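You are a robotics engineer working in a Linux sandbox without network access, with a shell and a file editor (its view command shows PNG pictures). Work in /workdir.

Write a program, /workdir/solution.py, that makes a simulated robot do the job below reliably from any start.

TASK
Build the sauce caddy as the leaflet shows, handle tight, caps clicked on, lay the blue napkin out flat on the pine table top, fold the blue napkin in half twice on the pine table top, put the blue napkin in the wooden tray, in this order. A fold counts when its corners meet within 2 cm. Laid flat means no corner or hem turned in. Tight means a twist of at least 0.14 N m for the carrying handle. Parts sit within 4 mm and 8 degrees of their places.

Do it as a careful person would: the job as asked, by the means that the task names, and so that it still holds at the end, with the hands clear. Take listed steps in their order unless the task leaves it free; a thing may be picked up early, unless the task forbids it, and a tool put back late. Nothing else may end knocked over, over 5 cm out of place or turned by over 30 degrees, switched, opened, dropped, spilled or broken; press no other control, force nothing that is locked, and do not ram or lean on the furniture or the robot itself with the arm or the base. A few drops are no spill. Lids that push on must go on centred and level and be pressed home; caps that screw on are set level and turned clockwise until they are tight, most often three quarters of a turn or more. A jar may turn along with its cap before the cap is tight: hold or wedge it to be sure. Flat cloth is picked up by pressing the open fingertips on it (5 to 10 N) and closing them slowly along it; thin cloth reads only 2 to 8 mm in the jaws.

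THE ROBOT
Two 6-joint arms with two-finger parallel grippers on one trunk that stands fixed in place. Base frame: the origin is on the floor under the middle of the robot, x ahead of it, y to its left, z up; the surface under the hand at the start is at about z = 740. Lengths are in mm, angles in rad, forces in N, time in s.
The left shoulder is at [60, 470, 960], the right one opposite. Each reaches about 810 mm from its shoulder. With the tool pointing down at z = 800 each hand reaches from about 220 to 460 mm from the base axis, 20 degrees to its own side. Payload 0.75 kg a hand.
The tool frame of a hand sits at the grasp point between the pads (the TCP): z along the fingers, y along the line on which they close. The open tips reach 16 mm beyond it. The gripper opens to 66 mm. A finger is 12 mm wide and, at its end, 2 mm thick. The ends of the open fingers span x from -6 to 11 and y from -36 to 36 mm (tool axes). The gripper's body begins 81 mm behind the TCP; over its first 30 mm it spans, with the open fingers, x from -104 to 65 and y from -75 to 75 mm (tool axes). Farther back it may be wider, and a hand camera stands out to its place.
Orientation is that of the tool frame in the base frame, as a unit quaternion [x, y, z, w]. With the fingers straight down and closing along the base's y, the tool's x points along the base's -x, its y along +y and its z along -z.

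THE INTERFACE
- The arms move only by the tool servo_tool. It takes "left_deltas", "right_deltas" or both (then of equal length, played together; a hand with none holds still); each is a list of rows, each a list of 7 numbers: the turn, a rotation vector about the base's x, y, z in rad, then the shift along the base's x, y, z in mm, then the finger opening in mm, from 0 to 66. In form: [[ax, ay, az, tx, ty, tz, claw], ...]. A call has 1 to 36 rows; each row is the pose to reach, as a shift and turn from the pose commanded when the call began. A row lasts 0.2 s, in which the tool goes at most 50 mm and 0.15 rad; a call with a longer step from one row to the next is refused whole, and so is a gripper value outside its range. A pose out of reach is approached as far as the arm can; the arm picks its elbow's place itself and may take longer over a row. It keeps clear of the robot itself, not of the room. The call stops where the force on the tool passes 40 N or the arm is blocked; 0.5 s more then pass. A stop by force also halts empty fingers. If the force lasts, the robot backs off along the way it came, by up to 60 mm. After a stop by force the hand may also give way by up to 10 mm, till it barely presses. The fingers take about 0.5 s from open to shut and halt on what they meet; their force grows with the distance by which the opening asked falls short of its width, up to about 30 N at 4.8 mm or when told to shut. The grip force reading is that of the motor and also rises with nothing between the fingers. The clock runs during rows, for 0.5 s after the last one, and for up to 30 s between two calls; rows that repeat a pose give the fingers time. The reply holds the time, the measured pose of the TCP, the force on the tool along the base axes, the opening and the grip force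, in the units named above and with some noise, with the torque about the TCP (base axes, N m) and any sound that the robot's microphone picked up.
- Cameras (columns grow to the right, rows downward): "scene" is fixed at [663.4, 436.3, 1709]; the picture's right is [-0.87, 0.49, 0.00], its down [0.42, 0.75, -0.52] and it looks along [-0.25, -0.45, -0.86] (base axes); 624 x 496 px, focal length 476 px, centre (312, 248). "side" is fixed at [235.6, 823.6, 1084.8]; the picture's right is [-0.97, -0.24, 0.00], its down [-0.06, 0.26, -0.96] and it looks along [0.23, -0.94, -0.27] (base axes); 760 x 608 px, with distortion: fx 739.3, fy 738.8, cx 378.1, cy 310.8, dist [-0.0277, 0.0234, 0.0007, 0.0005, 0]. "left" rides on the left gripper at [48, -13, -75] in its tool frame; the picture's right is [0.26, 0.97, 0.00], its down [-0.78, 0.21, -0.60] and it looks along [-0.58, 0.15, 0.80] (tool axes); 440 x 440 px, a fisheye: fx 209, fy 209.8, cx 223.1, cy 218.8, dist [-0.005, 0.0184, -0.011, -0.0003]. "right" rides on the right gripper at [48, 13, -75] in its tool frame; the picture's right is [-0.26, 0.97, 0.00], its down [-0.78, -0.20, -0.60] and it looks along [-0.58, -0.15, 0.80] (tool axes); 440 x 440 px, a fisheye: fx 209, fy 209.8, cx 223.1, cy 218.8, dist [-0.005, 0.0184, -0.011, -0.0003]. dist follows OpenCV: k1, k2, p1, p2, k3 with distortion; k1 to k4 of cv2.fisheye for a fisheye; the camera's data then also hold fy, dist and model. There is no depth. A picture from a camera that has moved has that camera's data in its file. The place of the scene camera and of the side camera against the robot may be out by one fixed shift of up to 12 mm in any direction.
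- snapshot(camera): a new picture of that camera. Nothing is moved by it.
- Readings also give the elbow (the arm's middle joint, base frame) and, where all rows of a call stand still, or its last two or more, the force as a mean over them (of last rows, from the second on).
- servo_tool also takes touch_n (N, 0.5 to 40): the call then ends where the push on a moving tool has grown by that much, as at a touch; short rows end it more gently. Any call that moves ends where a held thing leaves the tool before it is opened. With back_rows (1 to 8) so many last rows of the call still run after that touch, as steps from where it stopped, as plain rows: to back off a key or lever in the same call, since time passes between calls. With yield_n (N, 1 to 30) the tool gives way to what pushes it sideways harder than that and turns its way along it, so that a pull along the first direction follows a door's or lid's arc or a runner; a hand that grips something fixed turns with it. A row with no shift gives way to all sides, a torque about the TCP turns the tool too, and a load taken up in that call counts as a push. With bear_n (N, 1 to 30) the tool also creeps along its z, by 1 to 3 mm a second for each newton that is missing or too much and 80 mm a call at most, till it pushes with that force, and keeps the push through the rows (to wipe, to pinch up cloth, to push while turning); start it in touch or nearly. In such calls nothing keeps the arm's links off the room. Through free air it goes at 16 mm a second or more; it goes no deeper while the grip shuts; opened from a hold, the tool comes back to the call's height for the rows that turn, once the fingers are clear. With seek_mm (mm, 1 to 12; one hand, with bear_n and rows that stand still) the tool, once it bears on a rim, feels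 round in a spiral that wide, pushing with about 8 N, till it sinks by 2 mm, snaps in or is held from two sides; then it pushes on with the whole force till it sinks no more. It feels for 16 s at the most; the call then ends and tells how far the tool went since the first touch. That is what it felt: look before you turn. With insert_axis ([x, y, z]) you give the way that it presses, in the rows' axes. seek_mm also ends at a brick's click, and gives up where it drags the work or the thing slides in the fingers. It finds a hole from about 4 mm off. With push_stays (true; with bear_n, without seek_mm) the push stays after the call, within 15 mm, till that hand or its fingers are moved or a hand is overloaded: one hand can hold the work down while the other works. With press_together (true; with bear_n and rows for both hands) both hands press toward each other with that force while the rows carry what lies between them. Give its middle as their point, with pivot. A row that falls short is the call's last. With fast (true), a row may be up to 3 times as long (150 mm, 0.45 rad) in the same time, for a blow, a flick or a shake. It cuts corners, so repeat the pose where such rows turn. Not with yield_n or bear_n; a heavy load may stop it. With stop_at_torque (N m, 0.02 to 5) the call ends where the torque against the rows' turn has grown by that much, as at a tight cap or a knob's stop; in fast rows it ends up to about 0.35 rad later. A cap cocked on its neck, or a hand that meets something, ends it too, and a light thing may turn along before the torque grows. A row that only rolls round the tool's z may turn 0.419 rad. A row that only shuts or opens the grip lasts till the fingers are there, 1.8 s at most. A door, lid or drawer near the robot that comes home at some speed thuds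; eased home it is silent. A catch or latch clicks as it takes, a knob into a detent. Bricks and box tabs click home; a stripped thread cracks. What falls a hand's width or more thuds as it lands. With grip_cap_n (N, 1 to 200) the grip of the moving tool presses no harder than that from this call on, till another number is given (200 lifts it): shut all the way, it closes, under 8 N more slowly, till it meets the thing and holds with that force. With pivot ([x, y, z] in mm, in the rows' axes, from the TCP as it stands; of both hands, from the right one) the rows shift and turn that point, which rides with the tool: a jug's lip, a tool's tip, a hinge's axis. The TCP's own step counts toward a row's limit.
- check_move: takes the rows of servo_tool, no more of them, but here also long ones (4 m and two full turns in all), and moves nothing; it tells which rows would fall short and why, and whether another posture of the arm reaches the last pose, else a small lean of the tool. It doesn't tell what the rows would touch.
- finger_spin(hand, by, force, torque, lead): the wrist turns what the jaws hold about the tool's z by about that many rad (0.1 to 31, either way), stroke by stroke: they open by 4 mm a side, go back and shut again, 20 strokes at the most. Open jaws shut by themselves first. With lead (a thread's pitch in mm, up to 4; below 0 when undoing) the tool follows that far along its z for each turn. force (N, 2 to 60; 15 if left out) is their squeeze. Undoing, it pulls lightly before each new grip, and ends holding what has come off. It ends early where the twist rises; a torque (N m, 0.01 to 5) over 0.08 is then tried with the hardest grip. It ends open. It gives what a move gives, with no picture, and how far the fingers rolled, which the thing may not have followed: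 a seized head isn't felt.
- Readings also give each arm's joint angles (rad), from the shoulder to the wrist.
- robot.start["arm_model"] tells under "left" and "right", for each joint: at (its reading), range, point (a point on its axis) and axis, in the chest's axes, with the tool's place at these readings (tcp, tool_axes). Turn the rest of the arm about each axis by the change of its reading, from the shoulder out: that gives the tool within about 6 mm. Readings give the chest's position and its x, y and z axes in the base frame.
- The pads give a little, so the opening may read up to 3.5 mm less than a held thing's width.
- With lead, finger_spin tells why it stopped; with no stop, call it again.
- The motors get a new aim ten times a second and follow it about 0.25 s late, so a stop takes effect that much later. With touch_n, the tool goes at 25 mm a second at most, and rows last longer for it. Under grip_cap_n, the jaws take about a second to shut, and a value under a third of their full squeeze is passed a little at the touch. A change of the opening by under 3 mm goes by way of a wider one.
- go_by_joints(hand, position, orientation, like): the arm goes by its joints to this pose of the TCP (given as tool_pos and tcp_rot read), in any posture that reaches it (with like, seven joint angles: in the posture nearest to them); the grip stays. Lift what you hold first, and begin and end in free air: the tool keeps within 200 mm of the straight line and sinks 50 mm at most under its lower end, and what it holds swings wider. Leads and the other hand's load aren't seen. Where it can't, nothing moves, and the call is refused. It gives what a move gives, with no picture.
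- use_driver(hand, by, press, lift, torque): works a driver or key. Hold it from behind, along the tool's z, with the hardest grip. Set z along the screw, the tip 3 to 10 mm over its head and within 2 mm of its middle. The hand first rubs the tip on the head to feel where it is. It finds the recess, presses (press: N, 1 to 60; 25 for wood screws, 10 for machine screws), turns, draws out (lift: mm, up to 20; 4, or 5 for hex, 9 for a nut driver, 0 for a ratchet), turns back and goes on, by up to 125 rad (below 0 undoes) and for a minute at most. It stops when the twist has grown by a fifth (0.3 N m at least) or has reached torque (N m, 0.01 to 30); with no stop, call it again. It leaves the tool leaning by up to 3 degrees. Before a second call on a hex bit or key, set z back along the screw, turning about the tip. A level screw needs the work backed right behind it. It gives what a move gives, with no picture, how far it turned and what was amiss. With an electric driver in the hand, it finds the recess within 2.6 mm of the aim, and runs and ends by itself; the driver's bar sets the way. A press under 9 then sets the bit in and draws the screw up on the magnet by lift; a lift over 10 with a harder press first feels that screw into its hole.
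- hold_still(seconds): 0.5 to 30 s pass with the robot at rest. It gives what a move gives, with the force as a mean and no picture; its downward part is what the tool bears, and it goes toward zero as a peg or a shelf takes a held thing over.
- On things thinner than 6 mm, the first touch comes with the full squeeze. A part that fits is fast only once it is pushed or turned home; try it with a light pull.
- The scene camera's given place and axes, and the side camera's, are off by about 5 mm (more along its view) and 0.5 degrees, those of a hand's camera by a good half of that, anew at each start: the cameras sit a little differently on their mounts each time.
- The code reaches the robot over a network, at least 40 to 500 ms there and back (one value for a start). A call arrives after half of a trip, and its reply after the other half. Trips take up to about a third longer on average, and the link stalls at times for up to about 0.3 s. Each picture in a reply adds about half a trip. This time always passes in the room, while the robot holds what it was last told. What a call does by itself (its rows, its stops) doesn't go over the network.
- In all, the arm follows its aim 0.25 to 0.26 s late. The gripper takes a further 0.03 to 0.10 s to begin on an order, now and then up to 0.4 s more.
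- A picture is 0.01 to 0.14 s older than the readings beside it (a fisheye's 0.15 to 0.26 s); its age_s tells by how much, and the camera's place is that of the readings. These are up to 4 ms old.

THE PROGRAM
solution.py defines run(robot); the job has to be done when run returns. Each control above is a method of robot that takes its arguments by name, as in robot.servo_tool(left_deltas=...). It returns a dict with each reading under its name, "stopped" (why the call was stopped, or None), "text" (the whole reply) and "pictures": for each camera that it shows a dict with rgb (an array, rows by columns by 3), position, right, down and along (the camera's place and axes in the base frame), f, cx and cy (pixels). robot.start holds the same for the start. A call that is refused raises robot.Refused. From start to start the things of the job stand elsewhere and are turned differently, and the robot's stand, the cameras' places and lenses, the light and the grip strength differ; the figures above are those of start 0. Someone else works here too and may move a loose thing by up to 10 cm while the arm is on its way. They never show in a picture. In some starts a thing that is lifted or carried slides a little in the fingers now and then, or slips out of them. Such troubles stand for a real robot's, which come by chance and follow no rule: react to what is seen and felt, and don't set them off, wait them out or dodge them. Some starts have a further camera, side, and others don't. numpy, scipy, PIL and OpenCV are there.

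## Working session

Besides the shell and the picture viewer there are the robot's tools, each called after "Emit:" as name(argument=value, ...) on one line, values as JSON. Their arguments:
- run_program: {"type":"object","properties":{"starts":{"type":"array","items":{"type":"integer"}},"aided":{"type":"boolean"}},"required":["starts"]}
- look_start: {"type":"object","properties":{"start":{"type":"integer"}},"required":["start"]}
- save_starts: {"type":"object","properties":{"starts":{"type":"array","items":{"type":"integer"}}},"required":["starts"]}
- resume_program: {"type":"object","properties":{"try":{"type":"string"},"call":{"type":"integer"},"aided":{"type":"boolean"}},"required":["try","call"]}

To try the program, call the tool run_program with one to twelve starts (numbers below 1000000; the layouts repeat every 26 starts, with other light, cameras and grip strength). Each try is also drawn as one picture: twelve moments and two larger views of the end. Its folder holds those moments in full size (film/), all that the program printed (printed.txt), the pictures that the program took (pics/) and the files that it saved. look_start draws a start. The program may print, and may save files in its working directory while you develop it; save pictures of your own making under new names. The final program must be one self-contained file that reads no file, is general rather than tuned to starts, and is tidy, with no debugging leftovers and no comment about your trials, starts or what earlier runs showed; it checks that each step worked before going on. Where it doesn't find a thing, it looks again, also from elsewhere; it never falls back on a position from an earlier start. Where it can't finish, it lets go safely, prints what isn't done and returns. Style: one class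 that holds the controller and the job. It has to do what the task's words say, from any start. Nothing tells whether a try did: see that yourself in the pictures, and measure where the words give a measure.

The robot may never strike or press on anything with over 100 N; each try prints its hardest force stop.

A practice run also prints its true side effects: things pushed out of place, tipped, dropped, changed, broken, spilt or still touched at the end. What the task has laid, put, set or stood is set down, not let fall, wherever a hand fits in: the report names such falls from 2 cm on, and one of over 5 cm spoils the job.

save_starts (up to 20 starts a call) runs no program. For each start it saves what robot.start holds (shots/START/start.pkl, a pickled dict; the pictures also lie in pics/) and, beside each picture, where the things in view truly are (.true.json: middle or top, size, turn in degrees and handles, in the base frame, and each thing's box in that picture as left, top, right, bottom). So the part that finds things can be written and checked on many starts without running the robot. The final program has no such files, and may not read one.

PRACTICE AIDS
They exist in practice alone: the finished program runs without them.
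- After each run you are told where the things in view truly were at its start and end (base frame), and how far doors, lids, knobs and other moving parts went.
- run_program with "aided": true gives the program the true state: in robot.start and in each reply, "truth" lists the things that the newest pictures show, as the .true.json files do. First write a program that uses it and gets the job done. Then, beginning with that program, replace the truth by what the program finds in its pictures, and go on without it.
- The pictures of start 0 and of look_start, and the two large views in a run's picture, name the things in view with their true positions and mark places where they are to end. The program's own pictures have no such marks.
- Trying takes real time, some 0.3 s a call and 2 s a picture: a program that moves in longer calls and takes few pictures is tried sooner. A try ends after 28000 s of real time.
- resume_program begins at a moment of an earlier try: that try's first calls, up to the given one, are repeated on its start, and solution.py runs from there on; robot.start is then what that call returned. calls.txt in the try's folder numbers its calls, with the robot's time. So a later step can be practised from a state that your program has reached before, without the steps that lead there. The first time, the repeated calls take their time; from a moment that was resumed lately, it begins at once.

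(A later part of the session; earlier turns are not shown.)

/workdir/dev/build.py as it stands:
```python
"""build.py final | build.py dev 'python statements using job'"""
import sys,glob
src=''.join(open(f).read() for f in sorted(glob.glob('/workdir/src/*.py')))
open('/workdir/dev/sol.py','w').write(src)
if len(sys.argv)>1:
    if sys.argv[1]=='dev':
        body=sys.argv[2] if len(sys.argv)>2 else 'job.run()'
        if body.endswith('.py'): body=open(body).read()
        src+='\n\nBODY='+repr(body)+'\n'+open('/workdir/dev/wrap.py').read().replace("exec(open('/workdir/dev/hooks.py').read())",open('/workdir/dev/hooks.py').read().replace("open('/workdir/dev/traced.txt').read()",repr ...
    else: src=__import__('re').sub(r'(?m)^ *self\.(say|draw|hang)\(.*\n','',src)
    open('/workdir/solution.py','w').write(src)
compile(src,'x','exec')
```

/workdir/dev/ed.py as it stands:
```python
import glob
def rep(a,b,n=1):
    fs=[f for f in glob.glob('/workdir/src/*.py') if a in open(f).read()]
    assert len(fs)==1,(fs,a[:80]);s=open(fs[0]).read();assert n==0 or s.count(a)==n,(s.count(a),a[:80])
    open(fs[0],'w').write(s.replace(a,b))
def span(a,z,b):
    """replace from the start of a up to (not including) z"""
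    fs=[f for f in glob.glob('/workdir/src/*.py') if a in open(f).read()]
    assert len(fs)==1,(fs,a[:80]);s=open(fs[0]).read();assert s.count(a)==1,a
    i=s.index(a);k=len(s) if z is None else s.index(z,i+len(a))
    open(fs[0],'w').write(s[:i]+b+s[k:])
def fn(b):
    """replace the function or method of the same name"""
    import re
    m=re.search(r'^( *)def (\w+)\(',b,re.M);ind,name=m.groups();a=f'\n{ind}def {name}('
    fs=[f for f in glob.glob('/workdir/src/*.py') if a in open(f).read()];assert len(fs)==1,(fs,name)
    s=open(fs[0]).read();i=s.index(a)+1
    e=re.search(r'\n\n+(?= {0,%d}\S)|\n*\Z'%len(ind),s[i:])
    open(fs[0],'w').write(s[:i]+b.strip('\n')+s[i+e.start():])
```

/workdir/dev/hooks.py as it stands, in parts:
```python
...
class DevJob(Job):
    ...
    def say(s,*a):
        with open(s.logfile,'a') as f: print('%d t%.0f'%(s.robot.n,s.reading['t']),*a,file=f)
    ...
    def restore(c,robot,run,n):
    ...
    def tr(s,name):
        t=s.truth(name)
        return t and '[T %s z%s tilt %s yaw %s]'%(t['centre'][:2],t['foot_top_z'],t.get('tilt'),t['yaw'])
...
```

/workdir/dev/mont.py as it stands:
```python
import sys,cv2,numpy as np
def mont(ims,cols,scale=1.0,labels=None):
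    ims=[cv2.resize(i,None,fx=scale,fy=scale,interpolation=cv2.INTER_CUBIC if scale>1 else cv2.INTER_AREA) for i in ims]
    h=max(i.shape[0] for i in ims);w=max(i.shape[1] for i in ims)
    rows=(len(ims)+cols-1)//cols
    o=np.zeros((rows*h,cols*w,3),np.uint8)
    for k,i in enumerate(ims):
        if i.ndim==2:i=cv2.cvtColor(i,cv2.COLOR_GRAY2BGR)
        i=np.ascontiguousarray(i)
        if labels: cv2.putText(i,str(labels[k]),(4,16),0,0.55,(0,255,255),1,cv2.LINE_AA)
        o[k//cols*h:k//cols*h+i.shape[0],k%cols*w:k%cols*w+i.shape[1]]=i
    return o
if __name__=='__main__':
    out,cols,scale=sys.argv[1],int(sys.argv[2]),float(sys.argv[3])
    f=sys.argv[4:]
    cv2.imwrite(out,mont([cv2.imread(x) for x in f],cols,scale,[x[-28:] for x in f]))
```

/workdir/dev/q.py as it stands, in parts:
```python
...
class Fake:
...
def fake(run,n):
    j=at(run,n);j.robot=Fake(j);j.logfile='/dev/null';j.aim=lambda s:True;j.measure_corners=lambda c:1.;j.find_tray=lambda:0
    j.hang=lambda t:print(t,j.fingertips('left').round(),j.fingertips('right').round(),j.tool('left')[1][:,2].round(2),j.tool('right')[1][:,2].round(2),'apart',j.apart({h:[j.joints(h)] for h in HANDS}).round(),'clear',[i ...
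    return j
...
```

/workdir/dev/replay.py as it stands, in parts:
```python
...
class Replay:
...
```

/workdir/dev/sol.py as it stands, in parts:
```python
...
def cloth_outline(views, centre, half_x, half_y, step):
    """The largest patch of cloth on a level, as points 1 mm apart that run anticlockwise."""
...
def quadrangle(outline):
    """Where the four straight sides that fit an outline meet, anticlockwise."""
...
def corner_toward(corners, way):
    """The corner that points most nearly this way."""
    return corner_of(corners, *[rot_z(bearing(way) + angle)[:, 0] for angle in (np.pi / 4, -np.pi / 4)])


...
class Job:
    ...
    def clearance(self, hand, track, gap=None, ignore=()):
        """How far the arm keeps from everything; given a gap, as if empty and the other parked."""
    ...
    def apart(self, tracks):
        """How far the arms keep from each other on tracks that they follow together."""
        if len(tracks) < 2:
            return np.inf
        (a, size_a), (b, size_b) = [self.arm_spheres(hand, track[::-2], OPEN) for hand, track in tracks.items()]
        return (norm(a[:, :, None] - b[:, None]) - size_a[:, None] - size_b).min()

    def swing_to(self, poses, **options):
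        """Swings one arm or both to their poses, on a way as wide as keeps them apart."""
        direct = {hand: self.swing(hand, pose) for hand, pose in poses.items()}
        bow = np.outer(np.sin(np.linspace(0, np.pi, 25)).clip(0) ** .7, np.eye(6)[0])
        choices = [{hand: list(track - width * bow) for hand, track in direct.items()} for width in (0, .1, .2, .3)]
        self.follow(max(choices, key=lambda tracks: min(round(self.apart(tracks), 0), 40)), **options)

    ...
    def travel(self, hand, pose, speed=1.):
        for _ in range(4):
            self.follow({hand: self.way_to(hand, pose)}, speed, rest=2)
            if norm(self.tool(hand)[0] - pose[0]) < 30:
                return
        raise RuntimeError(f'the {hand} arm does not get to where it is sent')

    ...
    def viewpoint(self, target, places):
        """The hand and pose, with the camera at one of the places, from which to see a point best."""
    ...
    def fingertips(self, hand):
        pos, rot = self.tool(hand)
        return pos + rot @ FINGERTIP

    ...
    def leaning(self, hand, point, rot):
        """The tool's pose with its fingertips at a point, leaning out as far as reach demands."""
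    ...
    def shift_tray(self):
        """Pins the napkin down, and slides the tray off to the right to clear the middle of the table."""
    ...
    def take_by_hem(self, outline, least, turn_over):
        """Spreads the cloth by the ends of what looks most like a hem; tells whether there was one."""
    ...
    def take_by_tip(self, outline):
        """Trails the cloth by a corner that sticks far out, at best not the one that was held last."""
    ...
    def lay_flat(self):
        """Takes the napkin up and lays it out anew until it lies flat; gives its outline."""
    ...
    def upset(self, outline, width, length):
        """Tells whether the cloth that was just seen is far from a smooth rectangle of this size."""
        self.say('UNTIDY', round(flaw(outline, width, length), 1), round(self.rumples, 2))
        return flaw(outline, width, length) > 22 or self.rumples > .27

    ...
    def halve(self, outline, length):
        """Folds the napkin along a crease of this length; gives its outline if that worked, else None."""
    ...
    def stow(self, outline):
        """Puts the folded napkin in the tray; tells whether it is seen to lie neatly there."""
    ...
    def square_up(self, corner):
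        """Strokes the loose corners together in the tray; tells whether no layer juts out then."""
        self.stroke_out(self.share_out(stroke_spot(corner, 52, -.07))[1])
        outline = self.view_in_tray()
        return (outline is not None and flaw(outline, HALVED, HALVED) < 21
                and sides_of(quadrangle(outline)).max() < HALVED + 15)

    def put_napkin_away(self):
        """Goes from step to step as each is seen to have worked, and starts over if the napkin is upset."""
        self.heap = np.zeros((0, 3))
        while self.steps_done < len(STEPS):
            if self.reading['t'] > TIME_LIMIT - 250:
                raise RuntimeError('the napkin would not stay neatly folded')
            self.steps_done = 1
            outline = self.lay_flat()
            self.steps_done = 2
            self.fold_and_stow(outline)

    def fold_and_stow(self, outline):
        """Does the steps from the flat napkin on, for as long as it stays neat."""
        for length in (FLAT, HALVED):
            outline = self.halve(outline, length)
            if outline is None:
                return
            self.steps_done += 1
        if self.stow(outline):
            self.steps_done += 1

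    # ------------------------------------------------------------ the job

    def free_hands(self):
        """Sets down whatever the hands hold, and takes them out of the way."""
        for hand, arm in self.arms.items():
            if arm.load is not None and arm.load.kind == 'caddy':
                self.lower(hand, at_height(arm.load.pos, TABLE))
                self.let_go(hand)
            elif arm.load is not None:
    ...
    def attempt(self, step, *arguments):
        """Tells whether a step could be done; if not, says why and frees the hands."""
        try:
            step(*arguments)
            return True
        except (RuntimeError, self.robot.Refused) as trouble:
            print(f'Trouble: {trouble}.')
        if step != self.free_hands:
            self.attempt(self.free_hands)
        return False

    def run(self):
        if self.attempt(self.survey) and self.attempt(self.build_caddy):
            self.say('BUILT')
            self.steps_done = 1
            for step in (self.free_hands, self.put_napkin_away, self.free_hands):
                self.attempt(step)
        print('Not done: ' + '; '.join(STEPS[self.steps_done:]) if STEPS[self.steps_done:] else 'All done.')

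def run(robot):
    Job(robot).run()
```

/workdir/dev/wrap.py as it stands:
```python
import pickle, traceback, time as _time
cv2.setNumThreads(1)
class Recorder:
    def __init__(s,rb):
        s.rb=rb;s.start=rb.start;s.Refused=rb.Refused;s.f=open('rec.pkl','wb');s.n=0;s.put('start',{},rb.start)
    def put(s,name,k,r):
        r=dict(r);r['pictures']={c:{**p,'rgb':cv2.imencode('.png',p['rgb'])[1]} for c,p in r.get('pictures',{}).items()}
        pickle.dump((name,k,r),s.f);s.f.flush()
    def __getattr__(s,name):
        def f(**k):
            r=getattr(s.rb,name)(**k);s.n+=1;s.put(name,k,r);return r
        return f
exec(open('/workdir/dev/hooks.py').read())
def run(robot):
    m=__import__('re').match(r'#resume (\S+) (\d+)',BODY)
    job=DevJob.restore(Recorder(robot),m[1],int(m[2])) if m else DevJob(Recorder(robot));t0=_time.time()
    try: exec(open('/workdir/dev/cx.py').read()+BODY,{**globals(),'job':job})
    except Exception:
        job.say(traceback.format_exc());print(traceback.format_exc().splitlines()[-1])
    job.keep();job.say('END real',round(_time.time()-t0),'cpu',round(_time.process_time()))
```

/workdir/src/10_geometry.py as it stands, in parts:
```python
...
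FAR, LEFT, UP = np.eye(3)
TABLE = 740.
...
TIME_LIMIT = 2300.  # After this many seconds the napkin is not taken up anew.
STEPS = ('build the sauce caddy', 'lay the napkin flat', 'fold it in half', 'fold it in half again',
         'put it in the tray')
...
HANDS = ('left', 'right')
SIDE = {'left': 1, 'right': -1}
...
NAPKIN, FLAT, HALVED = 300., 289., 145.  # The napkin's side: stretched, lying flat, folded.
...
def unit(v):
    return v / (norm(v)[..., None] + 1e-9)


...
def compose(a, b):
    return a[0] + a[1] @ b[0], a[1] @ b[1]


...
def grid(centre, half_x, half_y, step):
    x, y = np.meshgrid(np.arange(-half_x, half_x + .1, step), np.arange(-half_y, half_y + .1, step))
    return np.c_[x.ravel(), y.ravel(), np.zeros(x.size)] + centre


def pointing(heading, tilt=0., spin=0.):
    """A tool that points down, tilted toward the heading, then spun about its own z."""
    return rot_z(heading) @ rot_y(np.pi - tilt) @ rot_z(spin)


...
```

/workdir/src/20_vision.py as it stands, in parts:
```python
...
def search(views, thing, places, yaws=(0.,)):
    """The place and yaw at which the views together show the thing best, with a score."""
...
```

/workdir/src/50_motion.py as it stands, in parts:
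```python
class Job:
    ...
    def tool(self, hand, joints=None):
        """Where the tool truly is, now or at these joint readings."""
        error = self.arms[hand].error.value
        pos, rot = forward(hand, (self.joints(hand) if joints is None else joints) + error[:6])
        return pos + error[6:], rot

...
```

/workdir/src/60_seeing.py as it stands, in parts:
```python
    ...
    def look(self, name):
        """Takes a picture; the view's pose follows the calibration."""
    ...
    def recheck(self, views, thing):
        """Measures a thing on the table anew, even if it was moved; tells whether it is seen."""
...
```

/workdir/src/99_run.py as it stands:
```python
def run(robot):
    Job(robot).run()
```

```bash
cd /workdir/dev; cat > e3.py <<'E'
from ed import *
span("    def put_napkin_away(","    # ------------------------------------------------------------ the job",'''    def put_napkin_away(self):
        """Lays the napkin flat, and goes on from step to step for as long as each is seen to work."""
        self.steps_done = 1
        outline = self.lay_flat()
        self.steps_done += 1
        for length in (FLAT, HALVED):
            outline = self.halve(outline, length)
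            if outline is None:
                return
            self.steps_done += 1
        if self.stow(outline):
            self.steps_done += 1

''')
rep("except (RuntimeError, self.robot.Refused) as trouble:","except (RuntimeError, ValueError, IndexError, self.robot.Refused) as trouble:")
span("    def run(self):",None,'''    def run(self):
        """Builds the caddy; then deals with the napkin, starting over whenever it is upset."""
        if self.attempt(self.survey) and self.attempt(self.build_caddy):
            self.say('BUILT')
            self.attempt(self.free_hands)
            self.steps_done, self.heap, troubles = 1, np.zeros((0, 3)), 0
            while self.steps_done < len(STEPS) and troubles < 3 and self.reading['t'] < TIME_LIMIT - 250:
                if not self.attempt(self.put_napkin_away):
                    troubles += 1
        self.attempt(self.free_hands)
        undone = STEPS[self.steps_done:]
        print('Not done: ' + '; '.join(undone) + '.' if undone else 'All done.')
''')
E
python3 e3.py; python3 build.py; cat q.py
```

```text
from replay import *
# dry run of the new steps with a kinematic fake robot
class Fake:
    class Refused(Exception):pass
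    def __init__(s,j):s.j=j;s.n=0;s.pic={}
    def servo_tool(s,**k):
        r={'text':'','stopped':None,'t':s.j.reading['t']+1};s.n+=1
        for h in HANDS:
            if h+'_deltas' in k:
                row=np.array(k[h+'_deltas'][-1]);p,R=s.j.read_pose(h);p=p+row[3:6];R=turn(row[:3])@R
                if k.get('insert_axis')==[0,0,-1]:p[2]-=s.j.fingertips(h)[2]+row[5]-741
                q=inverse(h,p,R,s.j.joints(h)[3])
                if not within_limits(q):print('LIMIT',h,q.round(2),p.round())
                r.update({h+'_tool_pos':p,h+'_tcp_rot':Rotation.from_matrix(R).as_quat(),h+'_finger_gap':max(row[6],2.),h+'_joint angles':[q[0],q[1],0,*q[2:]],h+'_moment':[0,0,0]})
        return r
def fake(run,n):
    j=at(run,n);j.robot=Fake(j);j.logfile='/dev/null';j.aim=lambda s:True;j.measure_corners=lambda c:1.;j.find_tray=lambda:0
    j.hang=lambda t:print(t,j.fingertips('left').round(),j.fingertips('right').round(),j.tool('left')[1][:,2].round(2),j.tool('right')[1][:,2].round(2),'apart',j.apart({h:[j.joints(h)] for h in HANDS}).round(),'clear',[int(j.clearance(h,[j.joints(h)],5.)[0]) for h in HANDS],[j.joints(h)[3:] for h in HANDS])
    return j
box=lambda x0,x1,y0,y1:np.array([[x0,y0,742],[x1,y0,742],[x1,y1,742],[x0,y1,742.]])
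if __name__=='__main__':
    j=fake('079_start8',168);print(j.fold_across(box(275,565,-165,125)))
    j=fake('079_start8',220);j.swivel(box(300,445,-220,70));j=fake('079_start8',233);print(j.fold_along(box(275,565,-92,52)))
    for p in ((380,-355),(613,-305),(500,-500),(377,-480)):
        j=fake('079_start8',262);j.things['tray'].pos=np.array([*p,740.]);print(j.carry_to_tray(box(345,480,-85,60)))
```

```bash
cd /workdir/dev; sed -n '/^def at/,$p' replay.py; cat > q4.py <<'E'
from q import *
import re
def watch(j):
    ap=j.follow
    def f(tr,*a,**k):
        r=ap(tr,*a,**k)
        print('      apart',round(min(999,j.apart(tr))),'clear',[int(j.clearance(h,t).min()) for h,t in tr.items()],{h:(j.fingertips(h).round().tolist(),j.tool(h)[1][:,2].round(2).tolist()) for h in tr})
        return r
    j.follow=f
j=fake('097_start72',320);watch(j);j.napkin=np.array([400.,52,742]);j.shift_tray()
for d in ('097_start57','097_start59','097_start65','097_start69','097_start73','094_start27'):
    for l in open(f'/workdir/runs/{d}/log.txt'):
        if m:=re.search(r'^(\d+) .*NAP tray (\[\[.*?\]\])',l):n=int(m[1]);C=np.array(eval(m[2]),float)
        if m:=re.search(r'HANG laid.*tips \[.*?\] \[(.*?)\]',l):hold=np.array(m[1].split(),float)
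    r=Replay('/workdir/runs/'+d);j=DevJob.restore(r,d,n-2);j.logfile='/dev/null'
    for k in range(n-1):j.reading.update({a:b for a,b in r.L[k][2].items() if a!='pictures'})
    v=j.look('right');t=j.things['tray'];j.recheck([v],t);o=cloth_outline([v],t.pos+UP*10,250,250,2)
    j.robot=Fake(j);j.aim=lambda s:True;j.view_in_tray=lambda:o;j.last_hold=np.zeros(3);watch(j)
    c=corner_toward(quadrangle(o),o.mean(0)-hold);print(d,t.pos.round(),'corner',c.pos.round(),C.mean(0).round())
    t0=time.time();h,p=j.viewpoint(t.pos,grid(t.pos+UP*290,120,120,40));print('view',h,p[0].round(),(unit(t.pos-compose(p,j.cameras[h].mount)[0])@p[1]).round(2),round(time.time()-t0,1))
    print(j.square_up(c));j.travel(h,p)
    print('redo');near=o.mean(0)
    j.swing_to({h:j.leaning(h,np.array([np.clip(near[0],340,400),SIDE[h]*max(SIDE[h]*near[1]+230,-100),TABLE+240]),pointing(-1.4*SIDE[h],.55)) for h in HANDS})
    j.take_by_hem(o,1.5,None) or j.take_by_tip(o)
E
python3 q4.py
```

```text
def at(run,n):
    """Job restored just before call n+1 of a (possibly resumed) run"""
    d=f'/workdir/runs/{run}';first=pickle.load(open(d+'/states.pkl','rb'))[0]
    rb=Replay(d);j=DevJob.restore(rb,run,n);j.logfile='/dev/stdout';rb.n=n-first
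    for _,_,r in rb.L[:rb.n+1]:j.reading.update(r)
    return j
      apart 60 clear [48, 48] {'left': ([400.0, 48.0, 850.0], [-0.01, -0.02, -1.0]), 'right': ([423.0, -184.0, 856.0], [0.01, -0.01, -1.0])}
      apart 57 clear [47, 45] {'left': ([399.0, 53.0, 782.0], [-0.0, 0.01, -1.0]), 'right': ([422.0, -187.0, 781.0], [-0.01, -0.0, -1.0])}
      apart 999 clear [38] {'left': ([400.0, 52.0, 748.0], [-0.0, -0.0, -1.0])}
      apart 999 clear [34] {'right': ([426.0, -181.0, 750.0], [0.01, 0.0, -1.0])}
      apart 999 clear [34] {'right': ([422.0, -187.0, 746.0], [-0.01, -0.0, -1.0])}
      apart 999 clear [31] {'right': ([428.0, -180.0, 753.0], [0.01, 0.01, -1.0])}
      apart 999 clear [34] {'right': ([420.0, -189.0, 743.0], [-0.01, -0.01, -1.0])}
      apart 999 clear [-7] {'right': ([429.0, -466.0, 742.0], [0.01, -0.02, -1.0])}
      apart 313 clear [30, 31] {'left': ([402.0, 49.0, 868.0], [0.02, -0.03, -1.0]), 'right': ([430.0, -466.0, 854.0], [0.01, -0.02, -1.0])}
097_start57 [ 550. -397.  740.] corner [ 515. -301.  750.] [ 518. -306.  753.]
view right [ 587. -433.  955.] [0. 0. 1.] 0.3
      apart 999 clear [108] {'right': ([536.0, -349.0, 848.0], [0.01, -0.04, -1.0])}
      apart 999 clear [61] {'right': ([533.0, -349.0, 768.0], [-0.03, -0.0, -1.0])}
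      apart 999 clear [37] {'right': ([536.0, -349.0, 748.0], [-0.03, 0.06, -1.0])}
      apart 999 clear [2] {'right': ([528.0, -313.0, 839.0], [0.01, 0.07, -1.0])}
True
      apart 999 clear [79] {'right': ([580.0, -432.0, 927.0], [-0.01, 0.03, -1.0])}
redo
      apart 444 clear [139, 168] {'left': ([401.0, -103.0, 982.0], [0.17, -0.65, -0.74]), 'right': ([397.0, -625.0, 983.0], [0.12, 0.48, -0.87])}
      apart 999 clear [136] {'left': ([283.0, 601.0, 1037.0], [-0.01, -0.0, -1.0])}
      apart 999 clear [95] {'right': ([474.0, -436.0, 843.0], [0.09, -0.14, -0.99])}
      apart 999 clear [35] {'right': ([472.0, -436.0, 786.0], [0.06, -0.14, -0.99])}
      apart 999 clear [18] {'right': ([472.0, -435.0, 749.0], [0.09, -0.12, -0.99])}
      apart 999 clear [24] {'right': ([495.0, -429.0, 774.0], [0.28, -0.06, -0.96])}
      apart 999 clear [48] {'right': ([494.0, -429.0, 927.0], [0.29, -0.05, -0.96])}
      apart 999 clear [171] {'right': ([387.0, 197.0, 1139.0], [0.47, 0.85, -0.23])}
      apart 999 clear [95] {'right': ([395.0, -95.0, 808.0], [0.01, 0.0, -1.0])}
      apart 999 clear [40] {'right': ([387.0, -142.0, 737.0], [-0.02, -0.02, -1.0])}
      apart 999 clear [26] {'right': ([392.0, -138.0, 851.0], [0.01, 0.01, -1.0])}
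097_start59 [ 462. -342.  740.] corner [ 517. -250.  750.] [ 518. -257.  750.]
view right [ 509. -329.  955.] [0. 0. 1.] 0.3
      apart 999 clear [106] {'right': ([487.0, -294.0, 850.0], [-0.0, 0.01, -1.0])}
      apart 999 clear [57] {'right': ([488.0, -293.0, 785.0], [0.0, 0.0, -1.0])}
      apart 999 clear [37] {'right': ([488.0, -294.0, 748.0], [0.04, 0.06, -1.0])}
      apart 999 clear [-2] {'right': ([515.0, -261.0, 838.0], [0.07, 0.07, -1.0])}
True
      apart 999 clear [78] {'right': ([503.0, -333.0, 938.0], [0.04, -0.03, -1.0])}
redo
      apart 405 clear [137, 162] {'left': ([401.0, -102.0, 981.0], [0.17, -0.64, -0.75]), 'right': ([397.0, -566.0, 971.0], [0.09, 0.47, -0.88])}
      apart 999 clear [136] {'left': ([284.0, 600.0, 1040.0], [0.0, -0.0, -1.0])}
      apart 999 clear [94] {'right': ([538.0, -391.0, 850.0], [0.16, 0.27, -0.95])}
      apart 999 clear [34] {'right': ([530.0, -392.0, 784.0], [0.14, 0.25, -0.96])}
      apart 999 clear [17] {'right': ([537.0, -393.0, 752.0], [0.14, 0.27, -0.95])}
      apart 999 clear [14] {'right': ([531.0, -391.0, 748.0], [0.12, 0.27, -0.96])}
      apart 999 clear [17] {'right': ([536.0, -393.0, 752.0], [0.14, 0.27, -0.95])}
      apart 999 clear [15] {'right': ([530.0, -391.0, 747.0], [0.12, 0.27, -0.96])}
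      apart 999 clear [20] {'right': ([518.0, -383.0, 776.0], [-0.01, 0.35, -0.94])}
      apart 999 clear [46] {'right': ([514.0, -383.0, 927.0], [-0.0, 0.35, -0.94])}
      apart 999 clear [171] {'right': ([384.0, 199.0, 1138.0], [0.4, 0.88, -0.25])}
      apart 999 clear [95] {'right': ([396.0, -94.0, 807.0], [0.02, 0.0, -1.0])}
      apart 999 clear [40] {'right': ([388.0, -142.0, 738.0], [-0.02, -0.02, -1.0])}
      apart 999 clear [27] {'right': ([390.0, -140.0, 850.0], [0.0, 0.0, -1.0])}
097_start65 [ 435. -433.  740.] corner [ 473. -333.  750.] [ 452. -341.  756.]
view right [ 483. -446.  955.] [0. 0. 1.] 0.3
      apart 999 clear [104] {'right': ([444.0, -378.0, 851.0], [-0.14, 0.08, -0.99])}
      apart 999 clear [52] {'right': ([448.0, -378.0, 786.0], [-0.13, 0.07, -0.99])}
      apart 999 clear [37] {'right': ([448.0, -379.0, 749.0], [-0.1, 0.13, -0.99])}
      apart 999 clear [-6] {'right': ([473.0, -343.0, 834.0], [-0.07, 0.14, -0.99])}
False
      apart 999 clear [74] {'right': ([475.0, -448.0, 939.0], [0.01, -0.02, -1.0])}
redo
      apart 459 clear [137, 177] {'left': ([401.0, -103.0, 979.0], [0.16, -0.64, -0.75]), 'right': ([399.0, -658.0, 971.0], [0.1, 0.47, -0.88])}
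      apart 999 clear [134] {'left': ([284.0, 601.0, 1041.0], [0.0, 0.0, -1.0])}
      apart 999 clear [97] {'right': ([500.0, -468.0, 852.0], [0.15, 0.27, -0.95])}
      apart 999 clear [39] {'right': ([501.0, -470.0, 787.0], [0.15, 0.26, -0.96])}
      apart 999 clear [22] {'right': ([505.0, -472.0, 752.0], [0.13, 0.27, -0.95])}
      apart 999 clear [21] {'right': ([498.0, -469.0, 748.0], [0.12, 0.27, -0.96])}
      apart 999 clear [22] {'right': ([504.0, -471.0, 752.0], [0.13, 0.27, -0.95])}
      apart 999 clear [22] {'right': ([497.0, -469.0, 747.0], [0.11, 0.27, -0.96])}
      apart 999 clear [25] {'right': ([486.0, -460.0, 771.0], [-0.01, 0.35, -0.94])}
      apart 999 clear [47] {'right': ([483.0, -460.0, 922.0], [-0.0, 0.35, -0.94])}
      apart 999 clear [170] {'right': ([385.0, 199.0, 1142.0], [0.41, 0.89, -0.2])}
      apart 999 clear [94] {'right': ([395.0, -94.0, 805.0], [0.01, 0.0, -1.0])}
      apart 999 clear [40] {'right': ([388.0, -142.0, 739.0], [-0.01, -0.02, -1.0])}
      apart 999 clear [29] {'right': ([391.0, -139.0, 850.0], [0.0, 0.0, -1.0])}
097_start69 [ 543. -404.  740.] corner [ 481. -328.  750.] [ 486. -328.  751.]
view right [ 557. -451.  955.] [0. 0. 1.] 0.3
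      apart 999 clear [107] {'right': ([510.0, -371.0, 848.0], [0.01, -0.03, -1.0])}
      apart 999 clear [58] {'right': ([505.0, -374.0, 770.0], [-0.03, -0.01, -1.0])}
      apart 999 clear [37] {'right': ([512.0, -372.0, 750.0], [-0.03, 0.06, -1.0])}
      apart 999 clear [37] {'right': ([505.0, -373.0, 746.0], [-0.05, 0.06, -1.0])}
      apart 999 clear [35] {'right': ([513.0, -372.0, 752.0], [-0.02, 0.06, -1.0])}
      apart 999 clear [37] {'right': ([504.0, -373.0, 744.0], [-0.05, 0.06, -1.0])}
      apart 999 clear [-7] {'right': ([490.0, -339.0, 837.0], [-0.01, 0.06, -1.0])}
True
      apart 999 clear [76] {'right': ([551.0, -449.0, 929.0], [0.01, 0.04, -1.0])}
redo
      apart 455 clear [137, 168] {'left': ([400.0, -103.0, 984.0], [0.17, -0.65, -0.74]), 'right': ([398.0, -643.0, 986.0], [0.12, 0.49, -0.86])}
      apart 999 clear [135] {'left': ([284.0, 601.0, 1036.0], [-0.01, -0.0, -1.0])}
      apart 999 clear [99] {'right': ([605.0, -370.0, 852.0], [-0.03, 0.13, -0.99])}
      apart 999 clear [37] {'right': ([612.0, -367.0, 787.0], [-0.08, 0.13, -0.99])}
      apart 999 clear [22] {'right': ([613.0, -369.0, 749.0], [-0.1, 0.11, -0.99])}
LIMIT right [0.13 1.28 0.41 0.09 1.69 1.21] [ 609. -382.  760.]
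      apart 999 clear [28] {'right': ([600.0, -378.0, 777.0], [-0.15, 0.03, -0.99])}
      apart 999 clear [53] {'right': ([595.0, -380.0, 925.0], [0.04, 0.07, -1.0])}
      apart 999 clear [173] {'right': ([387.0, 199.0, 1133.0], [0.46, 0.86, -0.19])}
      apart 999 clear [95] {'right': ([397.0, -94.0, 810.0], [0.02, 0.01, -1.0])}
      apart 999 clear [40] {'right': ([387.0, -142.0, 737.0], [-0.02, -0.01, -1.0])}
      apart 999 clear [26] {'right': ([389.0, -140.0, 849.0], [-0.0, 0.0, -1.0])}
097_start73 [ 392. -415.  740.] corner [ 456. -345.  750.] [ 454. -352.  751.]
view right [ 441. -428.  955.] [0. 0. 1.] 0.3
      apart 999 clear [113] {'right': ([418.0, -382.0, 852.0], [-0.0, 0.01, -1.0])}
      apart 999 clear [68] {'right': ([420.0, -383.0, 785.0], [0.0, -0.0, -1.0])}
      apart 999 clear [37] {'right': ([420.0, -383.0, 748.0], [0.05, 0.05, -1.0])}
      apart 999 clear [10] {'right': ([453.0, -354.0, 835.0], [0.08, 0.06, -0.99])}
True
      apart 999 clear [77] {'right': ([434.0, -430.0, 938.0], [0.02, -0.03, -1.0])}
redo
      apart 448 clear [140, 177] {'left': ([384.0, -104.0, 981.0], [0.15, -0.62, -0.77]), 'right': ([382.0, -652.0, 970.0], [0.09, 0.48, -0.87])}
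      apart 999 clear [135] {'left': ([283.0, 601.0, 1037.0], [-0.01, -0.01, -1.0])}
      apart 999 clear [94] {'right': ([447.0, -491.0, 853.0], [-0.07, -0.12, -0.99])}
      apart 999 clear [29] {'right': ([447.0, -493.0, 786.0], [-0.07, -0.13, -0.99])}
      apart 999 clear [11] {'right': ([449.0, -492.0, 750.0], [-0.09, -0.11, -0.99])}
      apart 999 clear [11] {'right': ([444.0, -493.0, 748.0], [-0.1, -0.11, -0.99])}
      apart 999 clear [10] {'right': ([450.0, -492.0, 751.0], [-0.09, -0.11, -0.99])}
      apart 999 clear [11] {'right': ([444.0, -493.0, 747.0], [-0.1, -0.11, -0.99])}
      apart 999 clear [22] {'right': ([437.0, -479.0, 774.0], [-0.2, 0.02, -0.98])}
      apart 999 clear [36] {'right': ([434.0, -479.0, 925.0], [-0.19, 0.02, -0.98])}
      apart 999 clear [166] {'right': ([385.0, 199.0, 1140.0], [0.4, 0.89, -0.21])}
      apart 999 clear [94] {'right': ([396.0, -94.0, 809.0], [0.01, 0.01, -1.0])}
      apart 999 clear [39] {'right': ([388.0, -142.0, 737.0], [-0.02, -0.02, -1.0])}
      apart 999 clear [26] {'right': ([391.0, -139.0, 850.0], [0.0, 0.0, -1.0])}
094_start27 [ 408. -463.  740.] corner [ 471. -373.  750.] [ 457. -380.  749.]
view right [ 457. -475.  956.] [0. 0. 1.] 0.3
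      apart 999 clear [105] {'right': ([438.0, -414.0, 852.0], [-0.0, 0.01, -1.0])}
      apart 999 clear [55] {'right': ([440.0, -415.0, 785.0], [0.0, -0.01, -1.0])}
      apart 999 clear [37] {'right': ([439.0, -414.0, 748.0], [0.04, 0.06, -1.0])}
      apart 999 clear [-6] {'right': ([468.0, -383.0, 834.0], [0.07, 0.07, -1.0])}
False
      apart 999 clear [74] {'right': ([450.0, -477.0, 939.0], [0.01, -0.03, -1.0])}
redo
      apart 468 clear [158, 178] {'left': ([400.0, -102.0, 983.0], [0.16, -0.62, -0.77]), 'right': ([398.0, -688.0, 972.0], [0.09, 0.48, -0.87])}
      apart 999 clear [156] {'left': ([284.0, 600.0, 1037.0], [-0.01, -0.01, -1.0])}
      apart 999 clear [96] {'right': ([474.0, -517.0, 861.0], [0.12, 0.12, -0.99])}
      apart 999 clear [37] {'right': ([469.0, -517.0, 777.0], [0.07, 0.12, -0.99])}
      apart 999 clear [20] {'right': ([474.0, -520.0, 750.0], [0.08, 0.13, -0.99])}
      apart 999 clear [19] {'right': ([468.0, -517.0, 747.0], [0.06, 0.14, -0.99])}
      apart 999 clear [20] {'right': ([474.0, -520.0, 751.0], [0.08, 0.13, -0.99])}
      apart 999 clear [19] {'right': ([468.0, -517.0, 746.0], [0.06, 0.14, -0.99])}
      apart 999 clear [26] {'right': ([458.0, -506.0, 771.0], [-0.05, 0.24, -0.97])}
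      apart 999 clear [46] {'right': ([455.0, -505.0, 922.0], [-0.05, 0.24, -0.97])}
      apart 999 clear [167] {'right': ([385.0, 159.0, 1143.0], [0.42, 0.85, -0.32])}
      apart 999 clear [95] {'right': ([394.0, -164.0, 795.0], [-0.0, -0.01, -1.0])}
      apart 999 clear [40] {'right': ([390.0, -209.0, 749.0], [-0.0, 0.0, -1.0])}
      apart 999 clear [38] {'right': ([392.0, -208.0, 858.0], [0.01, 0.01, -1.0])}
```

```bash
cd /workdir/dev && cat build.py && python3 build.py final && wc /workdir/solution.py && python3 -m py_compile /workdir/solution.py && grep -n "self\.say\|self\.draw\|self\.hang" /workdir/solution.py; awk 'length>120' /workdir/solution.py | wc -l
```

```text
"""build.py final | build.py dev 'python statements using job'"""
import sys,glob
src=''.join(open(f).read() for f in sorted(glob.glob('/workdir/src/*.py')))
open('/workdir/dev/sol.py','w').write(src)
if len(sys.argv)>1:
    if sys.argv[1]=='dev':
        body=sys.argv[2] if len(sys.argv)>2 else 'job.run()'
        if body.endswith('.py'): body=open(body).read()
        src+='\n\nBODY='+repr(body)+'\n'+open('/workdir/dev/wrap.py').read().replace("exec(open('/workdir/dev/hooks.py').read())",open('/workdir/dev/hooks.py').read().replace("open('/workdir/dev/traced.txt').read()",repr(open('/workdir/dev/traced.txt').read()))).replace("open('/workdir/dev/cx.py').read()+",'')
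    else: src=__import__('re').sub(r'(?m)^ *self\.(say|draw|hang)\(.*\n','',src)
    open('/workdir/solution.py','w').write(src)
compile(src,'x','exec')
  2495  14964 126234 /workdir/solution.py
2113:        rots = self.lift(HANDS, 120) and self.hang_out(self.bench)
2423:            self.draw_into_tray(corner_toward(quadrangle(outline), closed))
2
```

```bash
cd /workdir/dev && cat smoke.py | head -80; cat /workdir/src/99_run*
```

```text
"""smoke.py RUN : plays solution.py against a recorded run till they part"""
import sys,os,runpy,tempfile
from replay import *
d=tempfile.mkdtemp();rb=Replay('/workdir/runs/'+sys.argv[1],int(sys.argv[2]) if len(sys.argv)>2 else None);os.chdir(d)
try:runpy.run_path('/workdir/solution.py')['run'](rb)
except End as e:print('parted at',e)
if os.path.exists('log.txt'):print(''.join(open('log.txt').readlines()[-4:]))

def run(robot):
    Job(robot).run()
```

```bash
cd /workdir/dev && awk 'length>120 {print FILENAME": "FNR": "$0}' /workdir/solution.py; timeout 200 python3 smoke.py 097_start69 2>&1 | tail -5; python3 build.py dev && timeout 200 python3 smoke.py 097_start69 2>&1 | tail -8; cat wrap.py
```

```text
/workdir/solution.py: 1719:             hand, self.line(hand, [raised(self.tool(hand), HOVER)]), self.gap(hand) + play, [thing, thing.base]).min() > 4))
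/workdir/solution.py: 2466:                 self.set_down(hand, spots[(norm(spots - arm.load.pos) + norm(spots - SHOULDER[hand]).clip(450)).argmin()])
parted at (332, 'servo_tool')
parted at (332, 'servo_tool')
327 t655 = pinch True gaps 2.0 1.5
327 t655 NIP [(0.001, 37.0, True)]
327 t655 = take True gaps 2.0 1.5
327 t655 > spread (1.00)

import pickle, traceback, time as _time
cv2.setNumThreads(1)
class Recorder:
    def __init__(s,rb):
        s.rb=rb;s.start=rb.start;s.Refused=rb.Refused;s.f=open('rec.pkl','wb');s.n=0;s.put('start',{},rb.start)
    def put(s,name,k,r):
        r=dict(r);r['pictures']={c:{**p,'rgb':cv2.imencode('.png',p['rgb'])[1]} for c,p in r.get('pictures',{}).items()}
        pickle.dump((name,k,r),s.f);s.f.flush()
    def __getattr__(s,name):
        def f(**k):
            r=getattr(s.rb,name)(**k);s.n+=1;s.put(name,k,r);return r
        return f
exec(open('/workdir/dev/hooks.py').read())
def run(robot):
    m=__import__('re').match(r'#resume (\S+) (\d+)',BODY)
    job=DevJob.restore(Recorder(robot),m[1],int(m[2])) if m else DevJob(Recorder(robot));t0=_time.time()
    try: exec(open('/workdir/dev/cx.py').read()+BODY,{**globals(),'job':job})
    except Exception:
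        job.say(traceback.format_exc());print(traceback.format_exc().splitlines()[-1])
    job.keep();job.say('END real',round(_time.time()-t0),'cpu',round(_time.process_time()))
```

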